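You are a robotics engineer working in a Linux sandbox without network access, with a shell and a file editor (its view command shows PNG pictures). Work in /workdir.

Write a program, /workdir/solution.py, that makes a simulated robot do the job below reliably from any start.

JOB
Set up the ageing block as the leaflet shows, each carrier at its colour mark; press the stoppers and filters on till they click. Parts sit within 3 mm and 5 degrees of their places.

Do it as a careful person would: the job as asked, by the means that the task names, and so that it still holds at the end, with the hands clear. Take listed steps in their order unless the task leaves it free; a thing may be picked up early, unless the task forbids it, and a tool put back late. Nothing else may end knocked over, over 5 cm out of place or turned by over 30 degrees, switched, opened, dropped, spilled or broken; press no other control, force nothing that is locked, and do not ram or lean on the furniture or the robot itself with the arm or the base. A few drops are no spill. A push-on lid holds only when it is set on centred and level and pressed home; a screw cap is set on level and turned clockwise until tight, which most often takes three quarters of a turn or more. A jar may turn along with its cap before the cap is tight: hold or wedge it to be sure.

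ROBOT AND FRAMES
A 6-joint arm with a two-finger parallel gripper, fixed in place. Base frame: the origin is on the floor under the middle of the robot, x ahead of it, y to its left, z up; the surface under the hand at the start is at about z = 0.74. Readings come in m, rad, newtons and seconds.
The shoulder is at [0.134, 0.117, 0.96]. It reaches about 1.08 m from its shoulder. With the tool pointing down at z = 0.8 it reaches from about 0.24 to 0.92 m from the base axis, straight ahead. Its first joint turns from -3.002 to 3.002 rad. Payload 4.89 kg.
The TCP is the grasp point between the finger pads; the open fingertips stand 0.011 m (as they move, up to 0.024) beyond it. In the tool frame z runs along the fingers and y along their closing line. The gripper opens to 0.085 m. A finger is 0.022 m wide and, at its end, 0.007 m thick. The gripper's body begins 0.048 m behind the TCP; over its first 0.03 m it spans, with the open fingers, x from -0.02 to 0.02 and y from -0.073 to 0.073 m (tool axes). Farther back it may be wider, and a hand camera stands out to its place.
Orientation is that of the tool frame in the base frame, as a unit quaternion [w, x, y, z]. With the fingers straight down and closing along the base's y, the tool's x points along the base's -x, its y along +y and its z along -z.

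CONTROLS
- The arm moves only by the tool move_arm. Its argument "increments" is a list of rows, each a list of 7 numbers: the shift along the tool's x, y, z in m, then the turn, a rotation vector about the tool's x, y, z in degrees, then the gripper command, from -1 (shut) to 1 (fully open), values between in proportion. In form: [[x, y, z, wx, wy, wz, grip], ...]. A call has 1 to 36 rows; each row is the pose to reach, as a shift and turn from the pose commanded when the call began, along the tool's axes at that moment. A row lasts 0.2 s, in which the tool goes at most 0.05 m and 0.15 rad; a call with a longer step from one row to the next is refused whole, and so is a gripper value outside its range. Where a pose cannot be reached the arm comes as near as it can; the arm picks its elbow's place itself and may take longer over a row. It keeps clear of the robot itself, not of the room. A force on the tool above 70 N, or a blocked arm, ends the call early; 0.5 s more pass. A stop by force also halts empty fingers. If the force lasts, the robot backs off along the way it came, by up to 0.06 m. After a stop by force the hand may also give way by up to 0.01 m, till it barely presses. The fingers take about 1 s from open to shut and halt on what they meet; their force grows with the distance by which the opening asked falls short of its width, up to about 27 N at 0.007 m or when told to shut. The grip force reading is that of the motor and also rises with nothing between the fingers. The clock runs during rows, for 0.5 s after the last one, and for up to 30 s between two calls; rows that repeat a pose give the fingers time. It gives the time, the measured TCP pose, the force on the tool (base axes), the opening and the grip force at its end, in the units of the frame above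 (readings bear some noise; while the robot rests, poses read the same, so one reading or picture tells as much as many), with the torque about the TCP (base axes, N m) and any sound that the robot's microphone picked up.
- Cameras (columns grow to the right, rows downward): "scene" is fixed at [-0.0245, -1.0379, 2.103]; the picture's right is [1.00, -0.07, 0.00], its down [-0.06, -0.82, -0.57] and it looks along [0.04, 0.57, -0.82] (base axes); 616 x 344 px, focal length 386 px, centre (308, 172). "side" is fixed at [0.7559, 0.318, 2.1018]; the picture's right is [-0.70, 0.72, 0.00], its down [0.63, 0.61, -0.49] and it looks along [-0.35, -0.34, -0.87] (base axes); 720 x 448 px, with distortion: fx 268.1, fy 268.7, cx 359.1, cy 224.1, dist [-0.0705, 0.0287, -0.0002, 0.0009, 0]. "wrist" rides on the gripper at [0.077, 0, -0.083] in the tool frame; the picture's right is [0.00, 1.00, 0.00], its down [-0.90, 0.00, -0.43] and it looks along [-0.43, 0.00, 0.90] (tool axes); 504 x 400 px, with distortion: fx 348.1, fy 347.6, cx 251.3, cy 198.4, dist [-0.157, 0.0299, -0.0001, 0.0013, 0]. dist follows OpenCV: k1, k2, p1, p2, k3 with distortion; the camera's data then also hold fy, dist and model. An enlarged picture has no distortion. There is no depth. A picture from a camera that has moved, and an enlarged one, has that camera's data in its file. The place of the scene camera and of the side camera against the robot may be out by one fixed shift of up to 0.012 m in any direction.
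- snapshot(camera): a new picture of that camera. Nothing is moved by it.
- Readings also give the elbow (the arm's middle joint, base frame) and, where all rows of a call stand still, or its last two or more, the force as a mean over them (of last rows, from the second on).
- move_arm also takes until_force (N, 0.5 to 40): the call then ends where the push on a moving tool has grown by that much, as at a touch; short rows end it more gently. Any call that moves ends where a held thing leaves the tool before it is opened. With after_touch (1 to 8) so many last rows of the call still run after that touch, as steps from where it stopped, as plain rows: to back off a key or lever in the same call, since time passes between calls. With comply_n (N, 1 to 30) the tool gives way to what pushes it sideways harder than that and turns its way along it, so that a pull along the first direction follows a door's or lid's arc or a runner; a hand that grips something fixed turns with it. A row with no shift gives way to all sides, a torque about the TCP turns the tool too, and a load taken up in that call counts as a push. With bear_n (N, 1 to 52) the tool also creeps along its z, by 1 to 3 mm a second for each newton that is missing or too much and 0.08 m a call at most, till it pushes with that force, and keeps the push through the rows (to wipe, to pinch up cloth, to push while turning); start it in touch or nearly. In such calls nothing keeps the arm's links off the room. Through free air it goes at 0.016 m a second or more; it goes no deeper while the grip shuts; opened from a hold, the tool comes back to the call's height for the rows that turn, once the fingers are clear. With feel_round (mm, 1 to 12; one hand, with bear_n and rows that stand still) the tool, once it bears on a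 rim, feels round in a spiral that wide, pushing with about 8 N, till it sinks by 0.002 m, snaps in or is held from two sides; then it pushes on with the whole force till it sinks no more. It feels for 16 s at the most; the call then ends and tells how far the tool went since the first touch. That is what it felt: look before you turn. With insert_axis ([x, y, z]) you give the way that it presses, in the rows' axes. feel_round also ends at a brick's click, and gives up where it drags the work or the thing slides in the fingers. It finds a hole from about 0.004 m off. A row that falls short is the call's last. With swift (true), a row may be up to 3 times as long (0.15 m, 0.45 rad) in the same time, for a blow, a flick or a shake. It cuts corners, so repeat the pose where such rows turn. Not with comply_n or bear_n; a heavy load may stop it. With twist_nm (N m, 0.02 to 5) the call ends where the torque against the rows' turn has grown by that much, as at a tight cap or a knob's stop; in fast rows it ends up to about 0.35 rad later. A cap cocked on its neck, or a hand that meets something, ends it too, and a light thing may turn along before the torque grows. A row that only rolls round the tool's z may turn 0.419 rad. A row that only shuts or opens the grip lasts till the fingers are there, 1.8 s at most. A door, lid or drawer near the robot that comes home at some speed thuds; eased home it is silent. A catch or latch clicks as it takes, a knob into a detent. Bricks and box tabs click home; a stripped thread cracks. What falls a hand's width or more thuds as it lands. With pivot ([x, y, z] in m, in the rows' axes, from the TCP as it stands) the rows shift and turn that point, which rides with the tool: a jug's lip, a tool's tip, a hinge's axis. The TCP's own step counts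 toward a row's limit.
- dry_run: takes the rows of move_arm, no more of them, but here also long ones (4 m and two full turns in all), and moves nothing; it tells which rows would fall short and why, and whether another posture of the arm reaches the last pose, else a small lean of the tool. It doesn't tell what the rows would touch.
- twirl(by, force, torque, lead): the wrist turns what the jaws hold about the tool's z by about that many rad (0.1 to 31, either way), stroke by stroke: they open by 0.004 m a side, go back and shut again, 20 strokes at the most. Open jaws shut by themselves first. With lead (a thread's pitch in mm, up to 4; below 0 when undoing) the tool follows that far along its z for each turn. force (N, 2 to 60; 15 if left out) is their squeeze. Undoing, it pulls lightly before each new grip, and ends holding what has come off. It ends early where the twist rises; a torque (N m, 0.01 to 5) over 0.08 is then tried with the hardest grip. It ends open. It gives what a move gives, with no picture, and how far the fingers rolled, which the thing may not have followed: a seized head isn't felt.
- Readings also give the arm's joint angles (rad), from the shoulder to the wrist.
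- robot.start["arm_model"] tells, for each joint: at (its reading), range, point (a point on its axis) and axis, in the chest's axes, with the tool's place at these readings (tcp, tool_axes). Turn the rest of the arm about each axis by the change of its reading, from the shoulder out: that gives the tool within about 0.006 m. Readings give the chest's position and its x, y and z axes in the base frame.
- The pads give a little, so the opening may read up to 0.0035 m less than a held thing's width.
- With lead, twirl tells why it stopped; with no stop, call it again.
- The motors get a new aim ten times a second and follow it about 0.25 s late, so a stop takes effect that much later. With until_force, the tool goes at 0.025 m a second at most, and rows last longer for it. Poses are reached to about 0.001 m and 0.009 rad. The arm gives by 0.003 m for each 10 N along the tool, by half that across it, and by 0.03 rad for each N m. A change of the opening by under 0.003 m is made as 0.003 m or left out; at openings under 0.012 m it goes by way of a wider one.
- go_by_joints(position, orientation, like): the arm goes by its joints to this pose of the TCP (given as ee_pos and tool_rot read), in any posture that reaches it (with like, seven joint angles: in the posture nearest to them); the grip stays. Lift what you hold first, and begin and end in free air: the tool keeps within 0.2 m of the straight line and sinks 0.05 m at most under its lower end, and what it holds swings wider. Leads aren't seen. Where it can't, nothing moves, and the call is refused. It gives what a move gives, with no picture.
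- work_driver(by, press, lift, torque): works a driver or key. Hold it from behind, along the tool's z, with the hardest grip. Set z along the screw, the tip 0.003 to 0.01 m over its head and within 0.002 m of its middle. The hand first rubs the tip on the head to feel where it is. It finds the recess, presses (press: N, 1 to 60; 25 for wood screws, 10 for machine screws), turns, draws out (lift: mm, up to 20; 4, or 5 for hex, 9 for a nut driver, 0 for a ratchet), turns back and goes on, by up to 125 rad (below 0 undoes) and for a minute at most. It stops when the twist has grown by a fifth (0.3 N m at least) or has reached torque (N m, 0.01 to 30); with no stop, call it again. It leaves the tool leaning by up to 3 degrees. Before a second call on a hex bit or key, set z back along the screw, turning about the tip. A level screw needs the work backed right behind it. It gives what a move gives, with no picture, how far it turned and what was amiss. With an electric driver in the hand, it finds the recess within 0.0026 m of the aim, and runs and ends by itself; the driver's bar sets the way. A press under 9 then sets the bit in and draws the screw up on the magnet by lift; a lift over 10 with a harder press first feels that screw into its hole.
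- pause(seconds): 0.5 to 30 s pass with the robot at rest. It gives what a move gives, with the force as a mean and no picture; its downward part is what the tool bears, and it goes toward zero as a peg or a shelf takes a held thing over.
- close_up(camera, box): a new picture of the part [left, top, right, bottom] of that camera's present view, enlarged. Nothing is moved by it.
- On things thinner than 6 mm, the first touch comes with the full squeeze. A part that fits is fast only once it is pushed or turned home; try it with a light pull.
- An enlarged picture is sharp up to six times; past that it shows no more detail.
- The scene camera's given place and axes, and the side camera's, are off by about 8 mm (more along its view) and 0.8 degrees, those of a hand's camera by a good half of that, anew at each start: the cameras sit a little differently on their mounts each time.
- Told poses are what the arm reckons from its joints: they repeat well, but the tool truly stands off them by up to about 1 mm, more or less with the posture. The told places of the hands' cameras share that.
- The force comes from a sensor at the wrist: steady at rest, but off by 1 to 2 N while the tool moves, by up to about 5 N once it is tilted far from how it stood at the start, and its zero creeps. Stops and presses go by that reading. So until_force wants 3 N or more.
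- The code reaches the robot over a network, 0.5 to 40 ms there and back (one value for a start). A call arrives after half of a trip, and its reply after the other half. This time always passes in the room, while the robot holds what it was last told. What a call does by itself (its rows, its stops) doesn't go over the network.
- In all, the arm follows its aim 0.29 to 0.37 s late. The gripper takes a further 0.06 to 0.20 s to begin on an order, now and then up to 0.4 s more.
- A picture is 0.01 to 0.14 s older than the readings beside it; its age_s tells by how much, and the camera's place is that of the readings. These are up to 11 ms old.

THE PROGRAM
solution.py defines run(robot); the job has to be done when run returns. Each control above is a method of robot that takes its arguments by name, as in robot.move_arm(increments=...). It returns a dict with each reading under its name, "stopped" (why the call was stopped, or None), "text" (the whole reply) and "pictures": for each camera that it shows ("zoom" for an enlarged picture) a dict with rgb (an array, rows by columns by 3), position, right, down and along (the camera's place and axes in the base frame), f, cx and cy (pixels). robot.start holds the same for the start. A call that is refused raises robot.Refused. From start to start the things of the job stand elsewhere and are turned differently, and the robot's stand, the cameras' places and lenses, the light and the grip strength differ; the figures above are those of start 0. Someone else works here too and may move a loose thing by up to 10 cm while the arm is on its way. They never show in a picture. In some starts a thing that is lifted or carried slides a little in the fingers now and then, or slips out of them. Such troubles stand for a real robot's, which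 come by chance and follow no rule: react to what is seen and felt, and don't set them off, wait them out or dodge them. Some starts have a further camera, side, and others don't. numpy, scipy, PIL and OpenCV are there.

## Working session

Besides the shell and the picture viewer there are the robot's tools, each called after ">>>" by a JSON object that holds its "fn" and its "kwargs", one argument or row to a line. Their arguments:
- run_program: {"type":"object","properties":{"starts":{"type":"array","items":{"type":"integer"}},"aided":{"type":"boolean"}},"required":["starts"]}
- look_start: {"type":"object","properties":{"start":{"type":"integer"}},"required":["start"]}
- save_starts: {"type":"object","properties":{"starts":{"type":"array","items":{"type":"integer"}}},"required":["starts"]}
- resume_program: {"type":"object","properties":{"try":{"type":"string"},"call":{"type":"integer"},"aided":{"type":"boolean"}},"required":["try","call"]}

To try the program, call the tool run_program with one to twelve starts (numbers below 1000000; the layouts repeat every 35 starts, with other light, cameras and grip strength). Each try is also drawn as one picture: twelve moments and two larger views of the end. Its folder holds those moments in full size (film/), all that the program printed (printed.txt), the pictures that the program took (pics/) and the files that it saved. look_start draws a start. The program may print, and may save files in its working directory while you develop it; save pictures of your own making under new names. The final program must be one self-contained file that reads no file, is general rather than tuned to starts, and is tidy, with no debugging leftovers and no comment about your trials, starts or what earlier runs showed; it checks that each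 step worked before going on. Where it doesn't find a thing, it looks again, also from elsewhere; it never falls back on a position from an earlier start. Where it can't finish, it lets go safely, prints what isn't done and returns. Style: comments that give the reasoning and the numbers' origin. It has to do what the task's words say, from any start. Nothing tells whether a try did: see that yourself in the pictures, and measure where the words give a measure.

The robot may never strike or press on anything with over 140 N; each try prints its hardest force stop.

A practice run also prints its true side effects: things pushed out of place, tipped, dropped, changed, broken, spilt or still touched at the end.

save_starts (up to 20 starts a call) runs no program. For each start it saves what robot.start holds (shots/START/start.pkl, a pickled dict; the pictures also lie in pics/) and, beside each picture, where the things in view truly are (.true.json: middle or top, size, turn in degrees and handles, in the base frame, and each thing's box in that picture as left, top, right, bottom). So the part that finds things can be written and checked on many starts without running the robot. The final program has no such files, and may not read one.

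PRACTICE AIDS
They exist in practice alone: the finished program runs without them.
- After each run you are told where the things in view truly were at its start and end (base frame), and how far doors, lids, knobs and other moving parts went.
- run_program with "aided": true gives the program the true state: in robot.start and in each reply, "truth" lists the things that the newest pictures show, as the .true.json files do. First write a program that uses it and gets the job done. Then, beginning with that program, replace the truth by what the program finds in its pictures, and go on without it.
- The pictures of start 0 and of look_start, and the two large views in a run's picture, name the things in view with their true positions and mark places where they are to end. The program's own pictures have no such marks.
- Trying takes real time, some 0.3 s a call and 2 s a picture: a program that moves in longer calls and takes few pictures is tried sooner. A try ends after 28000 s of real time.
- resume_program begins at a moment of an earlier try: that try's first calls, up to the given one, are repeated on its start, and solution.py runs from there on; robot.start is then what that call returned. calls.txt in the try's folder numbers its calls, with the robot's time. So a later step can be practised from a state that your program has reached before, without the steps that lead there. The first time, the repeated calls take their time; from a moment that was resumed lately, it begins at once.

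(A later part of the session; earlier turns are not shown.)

```bash
cd /workdir && cat src/a_head.py src/b_arm.py src/d_shapes.py
```

```text
"""Sets up the air ageing block as its leaflet shows."""
import functools
import itertools

import cv2
import numpy as np
from scipy import fft, ndimage
from scipy.optimize import least_squares
from scipy.spatial import cKDTree
from scipy.spatial.transform import Rotation

UP = np.array([0.0, 0.0, 1.0])
BENCH = 0.74


# ---------------------------------------------------------------- geometry

def norm(v):
    return np.sqrt((v * v).sum(-1))


def unit(v):
    return v / np.maximum(norm(v), 1e-12)[..., None]


def turn(rotvec):
    return Rotation.from_rotvec(rotvec).as_matrix()


def rotvec(matrix):
    return Rotation.from_matrix(matrix).as_rotvec()


def level(yaw):
    """The level direction at this yaw."""
    return np.stack([np.cos(yaw), np.sin(yaw), np.zeros_like(yaw)], -1)


def frame(axis, side):
    """Axes with z along axis and y as near to side as can be."""
    y = unit(side - (side * axis).sum(-1, keepdims=True) * axis)
    axis = np.broadcast_to(axis, y.shape)
    return np.stack([np.cross(y, axis), y, axis], -1)


def angle(a, b):
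    return np.degrees(np.arccos(np.clip((a * b).sum(-1), -1, 1)))


def grid(*ranges):
    return np.stack(np.meshgrid(*ranges, indexing="ij"), -1).reshape(-1, len(ranges))


def span(low, high, step):
    return np.linspace(low, high, int(np.ceil((high - low) / step - 1e-9)) + 1)


def best_of(found):
    """Of (score, thing) pairs, the one with the highest score."""
    return max(found, key=lambda pair: pair[0])


class Pose:
    """A place and axes (columns)."""

    def __init__(self, at, axes):
        self.at, self.axes = np.asarray(at, float), np.asarray(axes, float)

    @property
    def axis(self):
        return self.axes[:, 2]

    def __call__(self, points):
        return np.asarray(points) @ self.axes.T + self.at

    def __mul__(self, other):
        return Pose(self(other.at), self.axes @ other.axes)

    def inverse(self):
        return Pose(-self.at @ self.axes, self.axes.T)

    def shifted(self, by):
        return Pose(self.at + by, self.axes)

    def nudged(self, step):
        """Shifted by step[:3] and turned by step[3:], both in the outer axes."""
        return Pose(self.at + step[:3], turn(step[3:6]) @ self.axes)


# ---------------------------------------------------------------- the arm's shape

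# Link lengths and joint ranges, worked out from robot.start["arm_model"].
SHOULDER = np.array([0.06, 0.0, 0.96])
UPPER, FORE, SIDE, WRIST, HAND = 0.425, 0.392, 0.134, 0.100, 0.242
# The ranges are narrowed to stay off the ends, the stretched elbow and the wrist's dead points.
JOINT_LOW = np.array([-2.6, -1.2, 0.16, -1.05, 0.45, -2.92])
JOINT_HIGH = np.array([2.6, 1.85, 2.55, 4.3, 2.69, 2.92])


def forward(q):
    """Joint angles (..., 6) -> TCP, tool axes and the chain elbow, wrist 1, wrist 2, wrist 3."""
    q = np.asarray(q, float)
    sin, cos = (lambda a: np.sin(a)[..., None]), (lambda a: np.cos(a)[..., None])
    out, side = level(q[..., 0]), level(q[..., 0] + np.pi / 2)
    fore, pitch = q[..., 1] + q[..., 2], q[..., 1] + q[..., 2] - q[..., 3]
    link = cos(pitch) * out - sin(pitch) * UP
    z = sin(q[..., 4]) * np.cross(side, link) + cos(q[..., 4]) * side
    x = -cos(q[..., 5]) * link - sin(q[..., 5]) * np.cross(z, link)
    elbow = SHOULDER + UPPER * (sin(q[..., 1]) * out + cos(q[..., 1]) * UP)
    first = elbow + FORE * (sin(fore) * out + cos(fore) * UP)
    second = first + SIDE * side
    third = second + WRIST * link
    return third + HAND * z, np.stack([x, np.cross(z, x), z], -1), (elbow, first, second, third)


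def inverse(at, axes):
    """Joint angles (elbow up) for TCP poses, and whether they lie within range."""
    x, z = axes[..., 0], axes[..., 2]
    wrist = at - HAND * z - SHOULDER
    q0 = np.arctan2(wrist[..., 1], wrist[..., 0]) - np.arcsin(SIDE / np.maximum(norm(wrist[..., :2]), SIDE))
    out, side = level(q0), level(q0 + np.pi / 2)
    pitch = np.arctan2(-(z * out).sum(-1), -z[..., 2])
    link = np.cos(pitch)[..., None] * out - np.sin(pitch)[..., None] * UP
    rest = wrist - WRIST * link
    far, high = (rest * out).sum(-1), rest[..., 2]
    bend = np.clip((far ** 2 + high ** 2 - UPPER ** 2 - FORE ** 2) / (2 * UPPER * FORE), -1, 1)
    q2 = np.arccos(bend)
    q1 = np.arctan2(far, high) - np.arctan2(FORE * np.sin(q2), UPPER + FORE * bend)
    q4 = np.arccos(np.clip((z * side).sum(-1), -1, 1))
    q5 = np.arctan2(-(x * np.cross(z, link)).sum(-1), -(x * link).sum(-1))
    q = np.stack([q0, q1, q2, q1 + q2 - pitch, q4, q5], -1)
    return q, ((q > JOINT_LOW) & (q < JOINT_HIGH)).all(-1)


def tip_depth(opening):
    """How far the fingertips stand beyond the TCP: 0.024 shut, 0.011 open, on the links' arc."""
    return np.sqrt(0.057 ** 2 - (opening / 2 - 0.0058) ** 2) - 0.0327


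def finger_boxes(opening):
    """Pads, outer links and knuckles of both fingers as (low, high) corners in the tool frame."""
    half, tip = opening / 2, tip_depth(opening)
    wide = 0.064 + 0.11 * opening
    one = [((-0.011, half, tip - 0.020), (0.011, half + 0.008, tip)),
           ((-0.011, half, tip - 0.038), (0.011, half + 0.012, tip - 0.020)),
           ((-0.018, half + 0.002, tip - 0.056), (0.018, half + 0.028, tip - 0.038)),
           ((-0.020, 0.0, -0.100), (0.020, wide, -0.048))]
    other = [((lo[0], -hi[1], lo[2]), (hi[0], -lo[1], hi[2])) for lo, hi in one]
    return np.array(one + other)


# ---------------------------------------------------------------- the things' shapes
# All sizes were measured on enlarged pictures of the parts.

class Fixture:
    """The block or a board: boxes to keep clear of, and the outline of its level top."""

    def __init__(self, name, top, boxes, holes):
        self.name, self.top, self.holes = name, top, np.array(holes)
        self.boxes = [np.array(box) for box in boxes]
        (x0, y0, _), (x1, y1, _) = self.boxes[0]
        self.points, self.tangents = joined(
            [rectangle(x0, x1, y0, y1, 0, 0.005)]
            + [circle((x, 0, 0), radius, max(int(2200 * radius), 12)) for x, radius in holes])
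        # Every edge that it has, as lines of points.
        self.lines = [circle((x, 0, 0), radius, 24)[0][np.arange(25) % 24] for x, radius in holes]
        for box in self.boxes:
            corners = grid(*box.T)
            self.lines += [corners[[a, b]] for a, b in itertools.combinations(range(8), 2) if a ^ b in (1, 2, 4)]

    def outline(self, pose):
        return pose(self.points), self.tangents @ pose.axes.T, np.ones(len(self.points), bool)


# A fixture's origin is the middle of its top, x along its holes, with the small hole at +x.
BLOCK = Fixture("ageing block", 0.797,
                [((-0.115, -0.03, -0.057), (0.115, 0.03, 0)), ((-0.13, -0.055, -0.057), (0.13, 0.055, -0.045))],
                [(-0.082, 0.0168), (-0.022, 0.0168), (0.038, 0.0168), (0.090, 0.0031)])
TUBE_BOARD = Fixture("tube board", 0.778,
                     [((-0.1, -0.025, -0.03), (0.1, 0.025, 0)), ((-0.105, -0.13, -0.038), (0.105, 0.04, -0.03))],
                     [(-0.07, 0.017), (0.0, 0.017), (0.07, 0.017)])
CARRIER_BOARD = Fixture("carrier board", 0.778,
                        [((-0.125, -0.02, -0.03), (0.125, 0.02, 0)), ((-0.13, -0.13, -0.038), (0.13, 0.04, -0.03))],
                        [(-0.10, 0.0125), (-0.03, 0.0125), (0.04, 0.0125), (0.105, 0.0031)])
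BOARD = 0.008


class Kind:
    """A part that is round about its z axis; z points up when it sits in the block.

    solids: stacked cylinders (from z, to z, radius). rims: circles that show (z, radius).
    rests: how it can rest on a level top (tilt in degrees, height of its middle).
    leans: the same where one end is on something else.
    handles: the heights on its axis at which the fingers may take it, the best first.
    seat: how high its middle sits over the block's top. sink: how far it slides in to get there.
    sure: the least score of match() in close views that shows it to be there.
    soft: a hard grip would squash it."""

    def __init__(self, name, solids, rims, rests=(), handles=(), seat=0.0, sink=0.0, sure=0.0,
                 leans=(), cone=None, plates=None, coloured=None, soft=False, glass=False, clicks=False):
        self.name, self.solids, self.rests, self.leans, self.handles = name, np.array(solids), rests, list(leans), handles
        self.seat, self.sink, self.sure, self.soft, self.glass, self.clicks = seat, sink, sure, soft, glass, clicks
        self.half = self.solids[:, 1].max()
        self.radius = self.solids[:, 2].max()
        self.plates, self.circles = plates, rims
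        self.rims = joined([circle(UP, 0, 0)] + [circle((0, 0, z), r, int(np.clip(2400 * r, 12, 36))) for z, r in rims])
        # The side lines, as height, radius and slope; where they lie depends on the line of sight.
        self.sides = np.array([(z, r, 0) for low, high, r in solids if high - low > 0.005
                               for z in span(low + 0.0015, high - 0.0015, max(0.002, (high - low) / 24))])
        if cone is not None:
            (z, r), (dz, dr) = cone[0], np.subtract(cone[1], cone[0])
            self.sides = np.vstack([self.sides, [(z + k * dz, r + k * dr, dr / dz) for k in span(0.1, 0.9, 0.16)]])
        coloured = solids if coloured is None else coloured
        self.inner = np.vstack([circle((0, 0, z), 0.7 * r, 6)[0] for low, high, r in coloured
                                for z in span(low + 0.0015, high - 0.0015, 0.012)])
        self.outer = np.vstack([circle((0, 0, z), r + 0.005, 12)[0] for low, high, r in coloured
                                for z in span(low, high, 0.012)]
                               + [circle((0, 0, z), r, 6)[0] for low, high, r in coloured for z in (low - 0.005, high + 0.005)])

    def outline(self, pose, camera):
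        """Points and tangents of the edges, and which of them the part leaves in sight."""
        eye = pose.inverse()(camera)
        toward, far = np.arctan2(eye[1], eye[0]), np.hypot(eye[0], eye[1])
        # The rims are turned toward the camera, so that the part's own spin doesn't count.
        spin = np.column_stack([level(toward), level(toward + np.pi / 2), UP])
        curves = [(self.rims[0] @ spin.T, self.rims[1] @ spin.T)]
        z, r, slope = self.sides.T
        for sign in (-1, 1):
            out = level(toward + sign * np.arccos(np.clip((r + slope * (eye[2] - z)) / max(far, 1e-6), -1, 1)))
            curves.append((r[:, None] * out + z[:, None] * UP, unit(UP + slope[:, None] * out)))
        if self.plates is not None:
            curves.append(self.plates.edges(eye))
        points, tangents = joined(curves)
        seen = ~self.hides(points, eye)
        if self.plates is not None:
            seen &= ~self.plates.hides(points, eye)
        if self.glass:
            # A tube's two ends show through the glass; the far side of its band only from above.
            seen |= (np.abs(points[:, 2]) > self.half - 0.001) | (unit(eye - self.half * UP)[2] > 0.6)
        # An edge that runs along the line of sight shows no direction.
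        seen &= np.abs((unit(eye - points) * tangents).sum(1)) < 0.985
        return pose(points), tangents @ pose.axes.T, seen

    def surround(self, pose, camera):
        """Points inside the part's coloured stretches, and points that show just beside them."""
        eye = pose.inverse()(camera)
        beside = ~self.hides(self.outer + 0.2 * unit(self.outer - eye), eye, -0.0025)
        return pose(self.inner), pose(self.outer[beside])

    def hides(self, points, eye, inset=0.0003):
        """Whether the lines from points to eye (both in the part's frame) pass through the part."""
        way = eye - points
        rise = np.where(np.abs(way[:, 2]) < 1e-9, 1e-9, way[:, 2])
        closest = -(points[:, :2] * way[:, :2]).sum(1) / np.maximum((way[:, :2] ** 2).sum(1), 1e-12)
        hidden = np.zeros(len(points), bool)
        for low, high, radius in self.solids:
            a, b = (low + inset - points[:, 2]) / rise, (high - inset - points[:, 2]) / rise
            first, last = np.maximum(np.minimum(a, b), 0), np.minimum(np.maximum(a, b), 1)
            at = np.clip(closest, first, last)
            hidden |= (first < last) & (norm(points[:, :2] + at[:, None] * way[:, :2]) < radius - inset)
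        return hidden

    def spheres(self):
        """Centres and radii of spheres that about fill the part."""
        return np.array([(0, 0, z, r) for low, high, r in self.solids
                         for z in span(min(low + r, (low + high) / 2), max(high - r, (low + high) / 2), 0.012)])


class Specimens:
    """The two dumb-bell strips on a carrier, down to their necks; they are 0.002 m thick."""

    SIDE, HEIGHTS, HALF_WIDTHS = 0.007, (-0.039, -0.0205, -0.0105, 0.0035), (0.003, 0.003, 0.007, 0.007)

    def __init__(self, step):
        half = list(zip(self.HALF_WIDTHS, self.HEIGHTS))
        line = [(-x, z) for x, z in half] + half[::-1]
        self.points, self.tangents = joined([polyline([(x, y, z) for x, z in line], step) for y in (-self.SIDE, self.SIDE)])

    def edges(self, eye):
        """Points and tangents of their outlines: where a narrow face shows, that is its far edge."""
        way, across = eye - self.points, np.array([0, 1.0, 0])
        shows = np.sign((np.cross(self.tangents, across) * way).sum(1))
        return self.points - 0.001 * np.outer(np.sign(way[:, 1]) * shows, across), self.tangents

    def hides(self, points, eye):
        way, hidden = eye - points, np.zeros(len(points), bool)
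        for y in (-self.SIDE, self.SIDE):
            share = (y - points[:, 1]) / np.where(np.abs(way[:, 1]) < 1e-9, 1e-9, way[:, 1])
            x, _, z = (points + share[:, None] * way).T
            hidden |= ((share > 0) & (np.abs(y - points[:, 1]) > 0.002)
                       & (np.abs(x) < np.interp(z, self.HEIGHTS, self.HALF_WIDTHS, right=0)))
        return hidden


THERMOMETER = Kind("thermometer",
                   solids=[(-0.0435, -0.0405, 0.001), (-0.0405, 0.0315, 0.002), (0.0315, 0.0435, 0.0145)],
                   rims=[(-0.0435, 0.0007), (0.0315, 0.0141), (0.0433, 0.0138)], cone=[(-0.0435, 0.0007), (-0.0405, 0.002)],
                   rests=[(81, 0.009)], leans=[(75, 0.005), (87, 0.0125)], handles=[0.0375, 0.012],
                   seat=-0.001, sink=0.045, sure=0.39)
TUBE = Kind("tube", solids=[(-0.055, 0.055, 0.016)],
            rims=[(-0.0545, 0.0156), (0.046, 0.0161), (0.051, 0.0161), (0.0552, 0.016)],
            rests=[(0, 0.055), (90, 0.016)], leans=[(40, 0.052), (52, 0.046), (64, 0.038), (77, 0.028)],
            handles=[0.040, 0.022, 0.0, -0.022, -0.040], seat=0.010, sink=0.045, sure=0.68, glass=True)
CARRIER = Kind("carrier", solids=[(-0.075, -0.072, 0.012), (-0.072, 0.075, 0.004)],
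               rims=[(-0.072, 0.012), (0.047, 0.004), (0.061, 0.004), (0.0753, 0.003)],
               rests=[(0, 0.075), (93, 0.009)], handles=[0.060, 0.045], seat=0.034, sink=0.107, sure=0.62,
               plates=Specimens(0.0025), coloured=[(-0.035, 0.003, 0.009), (0.047, 0.061, 0.004)])
# The stretches of a carrier that show above its stopper, and through the tube below it.
WAIST = Kind("specimens", solids=[(-0.030, 0.014, 0.004)], rims=[], plates=Specimens(0.0012))
STEM = Kind("stem", solids=[(0.046, 0.075, 0.004)], rims=CARRIER.circles[1:])
STOPPER = Kind("stopper", solids=[(-0.014, 0.0, 0.0128), (0.0, 0.014, 0.018)],
               rims=[(-0.014, 0.0046), (-0.0118, 0.0126), (0.0, 0.018), (0.014, 0.018), (0.014, 0.0046)],
               rests=[(0, 0.014), (70, 0.016), (90, 0.018), (180, 0.014)], handles=[0.007],
               seat=0.066, sink=0.057, sure=0.72, soft=True, clicks=True)
FILTER = Kind("filter", solids=[(-0.012, 0.002, 0.008), (0.002, 0.012, 0.012)],
              rims=[(-0.012, 0.0045), (-0.012, 0.0079), (0.0022, 0.0119), (0.0118, 0.0118), (0.0126, 0.0096)],
              rests=[(0, 0.012), (74, 0.011), (90, 0.012), (180, 0.012)], handles=[0.007],
              seat=0.109, sink=0.013, sure=0.9, clicks=True)


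def tilted(tilt, yaw):
    """Axes whose z leans by tilt (degrees) toward yaw (rad)."""
    return turn(yaw * UP) @ turn([0, np.radians(tilt), 0])


class Part:
    """A loose part; its pose is None while it is held or lost."""

    def __init__(self, kind, pose=None):
        self.kind, self.pose = kind, pose
        self.hue, self.placed = None, False

    def __str__(self):
        return self.kind.name

    def gaps(self, points):
        """About how far the points are from the part."""
        spheres = self.kind.spheres()
        return (norm(points[:, None] - self.pose(spheres[:, :3])) - spheres[:, 3]).min(1)


class Socket:
    """A hole in the block, the hue of its mark and the parts that sit there, by kind."""

    def __init__(self, name, x):
        self.name, self.x = name, x
        self.hue, self.parts = None, {}

    def seat(self, block, kind):
        return Pose(block([self.x, 0, kind.seat]), block.axes)
```

```bash
cd /workdir && cat src/c_picture.py src/e_world.py; ls *.py; ls runs | tail -20
```

```text
# ---------------------------------------------------------------- pictures

class Picture:
    """A wrist picture without distortion, with its camera's pose and the fingers masked."""

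    def __init__(self, data, tool, opening, eye):
        self.rgb = np.ascontiguousarray(data["rgb"])
        self.height, self.width = self.rgb.shape[:2]
        self.f = data["f"]
        # The given centre counts from the picture's corner; indices count from a pixel's middle.
        self.centre = np.array([data["cx"], data["cy"]]) - 0.5
        if "dist" in data:
            lens = np.array([[self.f, 0, self.centre[0]], [0, data["fy"], self.centre[1]], [0, 0, 1]])
            plain = np.array([[self.f, 0, self.centre[0]], [0, self.f, self.centre[1]], [0, 0, 1]])
            maps = cv2.initUndistortRectifyMap(lens, np.asarray(data["dist"], float), None, plain,
                                               (self.width, self.height), cv2.CV_32FC1)
            self.rgb = cv2.remap(self.rgb, *maps, cv2.INTER_CUBIC, borderMode=cv2.BORDER_REPLICATE)
        axes = np.column_stack([data["right"], data["down"], data["along"]])
        self.told = Pose(data["position"], Rotation.from_matrix(axes).as_matrix())
        self.fields = {}
        self.mount(eye)
        self.open = np.pad(np.ones((self.height - 4, self.width - 4), bool), 2)
        for low, high in finger_boxes(opening):
            self.cover(tool(grid(*zip(low - 0.001, high + 0.001))))

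    def mount(self, eye):
        """Corrects the told camera pose by eye, a shift and a turn in the camera's axes."""
        self.camera = self.told * Pose(eye[:3], turn(eye[3:]))

    def cover(self, corners):
        """Leaves out what lies behind the convex thing with these corners."""
        mask = np.zeros(self.open.shape, np.uint8)
        cv2.fillConvexPoly(mask, cv2.convexHull(np.clip(self.project(corners), -9999, 9999).astype(np.int32)), 1)
        self.open &= mask == 0

    def strike_out(self, lines):
        """Leaves out these lines (each an array of points) and 0.0012 m on both sides of them."""
        mask = np.zeros(self.open.shape, np.uint8)
        for line in lines:
            if ((line - self.camera.at) @ self.camera.axis > 0.03).all():
                pixels = np.clip(np.round(self.project(line)), -9999, 9999).astype(np.int32)
                cv2.polylines(mask, [pixels], False, 1, max(int(0.0024 * self.scale(line.mean(0))), 3))
        self.open &= mask == 0
        self.fields = {}

    def project(self, points):
        local = (points - self.camera.at) @ self.camera.axes
        return local[..., :2] / np.maximum(local[..., 2:], 1e-3) * self.f + self.centre

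    def ray(self, pixels):
        plane = (np.asarray(pixels, float) - self.centre) / self.f
        return unit(plane @ self.camera.axes[:, :2].T + self.camera.axes[:, 2])

    def on_level(self, pixels, z):
        """Where the pixels' rays meet the level plane at height z."""
        rays = self.ray(pixels)
        return self.camera.at + rays * ((z - self.camera.at[2]) / np.minimum(rays[..., 2], -1e-3))[..., None]

    def scale(self, point):
        """Pixels per metre at the point."""
        return self.f / max((point - self.camera.at) @ self.camera.axes[:, 2], 0.02)

    def index(self, pixels):
        """Rows and columns; what falls outside lands on the masked border."""
        return (np.clip(pixels[..., 1] + 0.5, 0, self.height - 1).astype(np.intp),
                np.clip(pixels[..., 0] + 0.5, 0, self.width - 1).astype(np.intp))

    def shows(self, points):
        return self.open[self.index(self.project(points))]

    def smooth(self, blur=1.0):
        if ("smooth", blur) not in self.fields:
            self.fields["smooth", blur] = cv2.GaussianBlur(self.rgb.astype(np.float32), (0, 0), blur)
        return self.fields["smooth", blur]

    def colours(self, points):
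        """The colours at those of the points that the picture shows."""
        index = self.index(self.project(points))
        return self.smooth()[index][self.open[index]]

    def edges(self, spread=0):
        """Edge directions as complex numbers: twice the gradient's angle, length up to 1.

        The length saturates so that faint glass counts like a black hole. A spread (pixels)
        widens the edges for a coarse search."""
        if ("edges", spread) not in self.fields:
            if spread:
                sharp = self.edges()
                soft = cv2.GaussianBlur(np.dstack([sharp.real, sharp.imag]), (0, 0), spread)
                field = (soft[..., 0] + 1j * soft[..., 1]) * np.hypot(1, spread / 1.5)
                field /= np.maximum(1, np.abs(field))
            else:
                field, wide = (((cv2.Sobel(image, -1, 1, 0) + 1j * cv2.Sobel(image, -1, 0, 1)) ** 2).sum(-1) / 64
                               for image in (contrast(self.smooth()), contrast(self.smooth(3.5))))
                grain = self.grain(np.abs(field))
                # A shadow's soft edge is as steep in a blurred picture; only what a sharp one adds counts.
                power = np.maximum(np.sqrt(np.abs(field)) - np.sqrt(np.abs(wide)), 0) ** 2
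                floor = np.maximum((0.75 * grain) ** 2, 0.35 * cv2.dilate(power, np.ones((3, 3))))
                field *= power / (power + floor) / (0.75 * np.abs(field) + 1e-9)
            self.fields["edges", spread] = (field * self.open).astype(np.complex64)
        return self.fields["edges", spread]

    def grain(self, power=None):
        """The slope (grey levels a pixel) below which an edge can't be told from the grain."""
        if "grain" not in self.fields:
            if power is None:
                self.edges()
            else:
                self.fields["grain"] = float(np.clip(4.5 * np.sqrt(np.percentile(power[self.open], 30)), 1.2, 5))
        return self.fields["grain"]


def contrast(rgb):
    """Brightness and two colour differences; colour is weighted up, since shadows have none."""
    mix = np.array([[0.33, 0.9, -0.4], [0.34, -0.9, -0.4], [0.33, 0.0, 0.8]], np.float32)
    return rgb @ mix


def sample(image, pixels):
    """Bilinear samples at an (n, m, 2) array of pixels."""
    pixels = pixels.astype(np.float32)
    return cv2.remap(image, pixels[..., 0], pixels[..., 1], cv2.INTER_LINEAR, borderMode=cv2.BORDER_REPLICATE)


def trace(picture, points, tangents):
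    """Outline points in a picture, with their unit normals there."""
    pixels = picture.project(points)
    along = unit(picture.project(points + 1e-4 * tangents) - pixels)
    return pixels, np.stack([-along[..., 1], along[..., 0]], -1)


def agreement(picture, points, tangents, spread):
    """From -1 to 1 for each outline point: how well an edge of the picture runs along there."""
    pixels, normals = trace(picture, points, tangents)
    return (picture.edges(spread)[picture.index(pixels)] * (normals[..., 0] - 1j * normals[..., 1]) ** 2).real


def nearest_edges(picture, pixels, normals, reach):
    """For each outline point the offset (pixels) of the likeliest edge across it, and a weight."""
    steps = np.arange(-np.ceil(reach) - 2, np.ceil(reach) + 2.1, 0.5)
    line = pixels[:, None] + steps[None, :, None] * normals[:, None]
    along = np.stack([normals[:, 1], -normals[:, 0]], -1)[:, None]
    rows = [contrast(sample(picture.smooth(0.8), line + k * along)) for k in (-1.5, 0, 1.5)]
    mean = sum(rows) / 3
    slope = norm(mean[:, 2:] - mean[:, :-2])
    askew = norm(rows[2] - rows[0])[:, 1:-1] / 3
    middle, before, after = slope[:, 1:-1], slope[:, :-2], slope[:, 2:]
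    peak = (middle >= before) & (middle > after) & (askew[:, 1:-1] < 0.6 * middle)
    peak &= picture.open[picture.index(line[:, 2:-2])]
    strength = peak * middle ** 2 / (middle ** 2 + (1.5 * picture.grain()) ** 2)
    best = (strength * middle ** 0.25 * np.exp(-(steps[2:-2] / reach) ** 2)).argmax(1)
    pick = np.arange(len(pixels)), best
    bow = np.minimum(before[pick] - 2 * middle[pick] + after[pick], -1e-6)
    return steps[2:-2][best] + np.clip(0.25 * (before[pick] - after[pick]) / bow, -0.25, 0.25), strength[pick]


def fit_outline(outline, leeway, pictures, reaches, noise=0.0004):
    """Fits parameters so that an outline falls on the pictures' edges (Gauss-Newton).

    outline(x, picture) gives points, tangents and which are in sight; x starts at 0 and is held
    there with the deviations in leeway. reaches (m) say how far edges are sought in each round.
    Returns x, its deviations and the share of the outline that lies on edges in each picture."""
    leeway = np.asarray(leeway, float)
    x, free = np.zeros(len(leeway)), np.flatnonzero(leeway)
    deviation, shares = leeway.copy(), np.zeros(len(pictures))
    for reach in reaches:
        slopes, offsets, weights, widths = [], [], [], []
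        for k, picture in enumerate(pictures):
            points, tangents, seen = outline(x, picture)
            seen = seen & picture.shows(points)
            shares[k] = 0
            if seen.sum() < 8:
                continue
            pixels, normals = trace(picture, points[seen], tangents[seen])
            scale = picture.scale(points[seen].mean(0))
            width = max(reach * scale, 1.5)
            offset, weight = nearest_edges(picture, pixels, normals, width)
            shares[k] = np.mean(weight * (np.abs(offset) < max(0.0006 * scale, 1.2)))
            slope = np.empty((len(pixels), len(free)))
            for column, j in enumerate(free):
                moved = outline(x + 1e-5 * (np.arange(len(x)) == j), picture)[0]
                slope[:, column] = ((picture.project(moved[seen]) - pixels) * normals).sum(1) / 1e-5
            spread = np.hypot(noise * scale, 0.7)
            slopes.append(slope / spread), offsets.append(offset / spread)
            weights.append(weight), widths.append(np.full(len(offset), 0.35 * width / spread))
        if not slopes:
            break
        slope, offset, weight, width = map(np.concatenate, (slopes, offsets, weights, widths))
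        step, prior = np.zeros(len(free)), leeway[free] ** -2.0
        for loosen in (3, 2, 1, 1, 1):
            robust = weight / (1 + ((offset - slope @ step) / (loosen * width)) ** 2) ** 2
            normal = slope.T @ (slope * robust[:, None]) + np.diag(prior)
            step = np.linalg.solve(normal, slope.T @ (robust * offset) - prior * x[free])
        x[free] += step
        deviation[free] = np.sqrt(np.diag(np.linalg.inv(normal)))
    return x, deviation, shares


def circle(centre, radius, count):
    """Points and tangents of a level circle."""
    turns = np.linspace(0, 2 * np.pi, 2 * count + 1)[1::2]
    return np.asarray(centre) + radius * level(turns), level(turns + np.pi / 2)


def polyline(corners, step):
    """Points and tangents along straight stretches, short of their corners."""
    points, tangents = [], []
    for a, b in zip(np.array(corners[:-1], float), np.array(corners[1:], float)):
        count = max(int(round(norm(b - a) / step)), 1)
        points.append(a + (b - a) * ((np.arange(count) + 0.5) / count)[:, None])
        tangents.append(np.tile(unit(b - a), (count, 1)))
    return np.vstack(points), np.vstack(tangents)


def rectangle(x0, x1, y0, y1, z, step):
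    return polyline([(x0, y0, z), (x1, y0, z), (x1, y1, z), (x0, y1, z), (x0, y0, z)], step)


def joined(curves):
    return tuple(np.concatenate(column) for column in zip(*curves))


# ---------------------------------------------------------------- room to move

@functools.lru_cache(64)
def hand_spheres(opening):
    """Spheres (centre in the tool frame, radius) that cover the hand; the fingers come first."""
    half, tip = opening / 2, tip_depth(opening)
    finger = [(x, half + y, tip, 0.0) for x in (-0.0105, 0.0105) for y in (0.0, 0.007)]
    finger += [(x, half + r, tip - back, r) for x in (-0.007, 0.0, 0.007)
               for back, r in ((0.004, 0.004), (0.011, 0.004), (0.019, 0.005), (0.029, 0.006))]
    finger += [(x, half + 0.014, tip - 0.049, 0.014) for x in (-0.005, 0.005)]
    finger += [(0.0, y, z, 0.021) for y in (0.022, 0.043 + 0.11 * opening) for z in (-0.067, -0.087)]
    body = [(0.0, 0.0, -0.068, 0.021)] + [(0.0, 0.0, z, 0.043) for z in span(-0.27, -0.105, 0.03)]
    body += [(0.083, 0.0, -0.095, 0.023), (0.055, 0.0, -0.11, 0.012)]
    body += [(-0.043, y, z, 0.017) for y in (-0.009, 0.009) for z in (-0.09, -0.11)]
    return np.array(finger + [(x, -y, z, r) for x, y, z, r in finger] + body)


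FINGER_SPHERES = 44


def arm_spheres(q):
    """Centres and radii of spheres over the wrist and the forearm."""
    elbow, first, second, third = forward(q)[2]
    links = [(second, third, (-0.2, 0.2, 0.6), 0.045), (first, second, (-0.1, 0.3, 0.65), 0.048),
             (first, elbow, (0.12, 0.25, 0.4, 0.6), 0.045)]
    return (np.stack([a + (b - a) * share for a, b, shares, _ in links for share in shares], -2),
            np.array([radius for _, _, shares, radius in links for _ in shares]))


class World:
    """What is known to stand on the bench."""

    CELL = 0.008

    def __init__(self):
        self.fixtures, self.parts = {}, []
        self.cloud, self.clutter, self.bench_colour = None, None, None
        self.corner = np.array([-0.4, -1.4, BENCH])

    def move_block(self, pose):
        """What sits in the block goes along with it."""
        step = pose * self.fixtures.get(BLOCK, pose).inverse()
        self.fixtures[BLOCK] = pose
        for part in self.parts:
            if part.placed:
                part.pose = step * part.pose

    def solids(self, skip=(), boards=True):
        """Each solid's pose and half sizes: three for a box, radius and half height if round."""
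        for fixture, pose in self.fixtures.items():
            for low, high in fixture.boxes[:2 if boards or fixture is BLOCK else 1]:
                yield Pose(pose((low + high) / 2), pose.axes), (high - low) / 2
        for part in self.parts:
            if part not in skip and part.pose is not None:
                for low, high, radius in part.kind.solids:
                    yield (Pose(part.pose((low + high) / 2 * UP), part.pose.axes),
                           np.array([radius, (high - low) / 2]))
                if part.kind.plates is not None:
                    yield Pose(part.pose(-0.035 * UP), part.pose.axes), np.array([0.011, 0.035])

    def gaps(self, points, skip=(), within=0.09, boards=True):
        """Distances from points to the nearest known thing, the bench top aside."""
        flat = points.reshape(-1, 3)
        gap = np.full(len(flat), within)
        low, high = flat.min(0, initial=9) - within, flat.max(0, initial=-9) + within
        for pose, half in self.solids(skip, boards):
            if (pose.at + norm(half) < low).any() or (pose.at - norm(half) > high).any():
                continue
            near = np.flatnonzero((np.abs(flat - pose.at) < norm(half) + within).all(1))
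            local = np.abs((flat[near] - pose.at) @ pose.axes)
            if len(half) == 2:
                local = np.stack([np.hypot(local[:, 0], local[:, 1]), local[:, 2]], 1)
            over = local - half
            gap[near] = np.minimum(gap[near], norm(np.maximum(over, 0)) + np.minimum(over.max(1), 0))
        return gap.reshape(points.shape[:-1])

    def clutter_gaps(self, points):
        """Distances from points to whatever else the stereo pictures showed."""
        if self.clutter is None:
            return np.ones(points.shape[:-1])
        cells = (points.reshape(-1, 3) - self.corner) / self.CELL - 0.5
        return ndimage.map_coordinates(self.clutter, cells.T, order=1, mode="nearest").reshape(points.shape[:-1])

    def set_clutter(self, points):
        """Takes all beneath these points as solid."""
        shape = (225, 350, 70)
        cells = np.floor((points - self.corner) / self.CELL).astype(int)
        cells = cells[((cells >= 0) & (cells < shape)).all(1)]
        top = np.full(shape[:2], -1)
        np.maximum.at(top, (cells[:, 0], cells[:, 1]), cells[:, 2])
        # Plain faces give no points, and the fingers hide the tops of tall things: gaps of
        # 0.04 m are closed, and of 0.13 m between what stands over 0.16 m high.
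        top = np.maximum(ndimage.grey_closing(top, size=5), ndimage.grey_closing(np.where(top > 20, top, -1), size=17))
        free = np.arange(shape[2]) > top[..., None]
        self.clutter = None
        if not free.all():
            self.clutter = ((ndimage.distance_transform_edt(free) - 0.5) * self.CELL).astype(np.float32)

    def room(self, q, opening, skip=(), load=None):
        """The least clearance of the fingers and of the rest of the robot at joint angles q (n, 6).

        load: spheres of a held part, in the tool frame; they count with the rest."""
        at, axes, _ = forward(q)
        spheres = hand_spheres(opening) if load is None else np.vstack([hand_spheres(opening), load])
        links, link_radii = arm_spheres(q)
        centres = np.concatenate([at[:, None] + spheres[:, :3] @ axes.transpose(0, 2, 1), links], 1)
        radii = np.concatenate([spheres[:, 3], link_radii])
        gap = np.minimum(self.gaps(centres, skip, within=0.08), centres[..., 2] - BENCH) - radii
        other = self.clutter_gaps(centres) - radii
        # The stereo points are only good to some 8 mm, so fingers may come that much nearer.
        return (np.minimum(gap, other + 0.008)[:, :FINGER_SPHERES].min(1),
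                np.minimum(gap, other)[:, FINGER_SPHERES:].min(1))

    def in_sight(self, points, camera, skip=(), clutter=True):
        """Whether no known thing stands between each point and the camera (glass doesn't count)."""
        skip = list(skip) + [part for part in self.parts if part.kind.glass]
        steps = np.concatenate([span(0.004, 0.06, 0.004), span(0.066, 0.2, 0.007)])
        line = points[..., None, :] + steps[:, None] * unit(camera - points)[..., None, :]
        clear = self.gaps(line, skip, within=0.002).min(-1) > 0
        # Clutter is mapped coarsely, so only what lies well inside it counts as hidden.
        return clear & (self.clutter_gaps(line[..., 6::2, :]).min(-1) > -0.003) if clutter else clear

    def loose(self):
        """The parts whose places are known and that don't sit in the block yet."""
        return [part for part in self.parts if part.pose is not None and not part.placed]

    def strike_out(self, picture):
        """Takes the fixtures' edges out of a picture, so that no part is fitted to them."""
        picture.strike_out([pose(line) for fixture, pose in self.fixtures.items() for line in fixture.lines])
        return picture

    def taken(self, part, pose):
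        """Whether the part at this pose would run through another one."""
        others = World()
        others.parts = [other for other in self.parts if other is not part and not other.placed]
        return others.gaps(pose(part.kind.spheres()[:, :3])).min() < 0.001

    def floors(self, place):
        """The heights on which something at this place may rest."""
        low = float(self.floor(place))
        return sorted({low, max(low, float(self.floor(place, 0)))})

    def floor(self, points, box=1):
        """The height under each point of the bench or a fixture's base (box 1) or top (box 0)."""
        height = np.full(np.shape(points)[:-1], BENCH)
        for fixture, pose in self.fixtures.items():
            low, high = fixture.boxes[box]
            local = pose.inverse()(points)[..., :2]
            height = np.where(((local > low[:2]) & (local < high[:2])).all(-1), fixture.top + high[2], height)
        return height
dev.py
edit.py
kin.py
kin0.py
lib0.py
lst.py
lst2.py
mont.py
show.py
solution.py
summ.py
t.py
t2.py
012_start4
013_start4
014_start0
014_start1
014_start2
014_start3
014_start5
014_start6
015_start3
016_start3
017_start2
017_start3
017_start6
017_start7
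017_start8
017_start9
018_start2
019_start6
020_start2
021_start6
```

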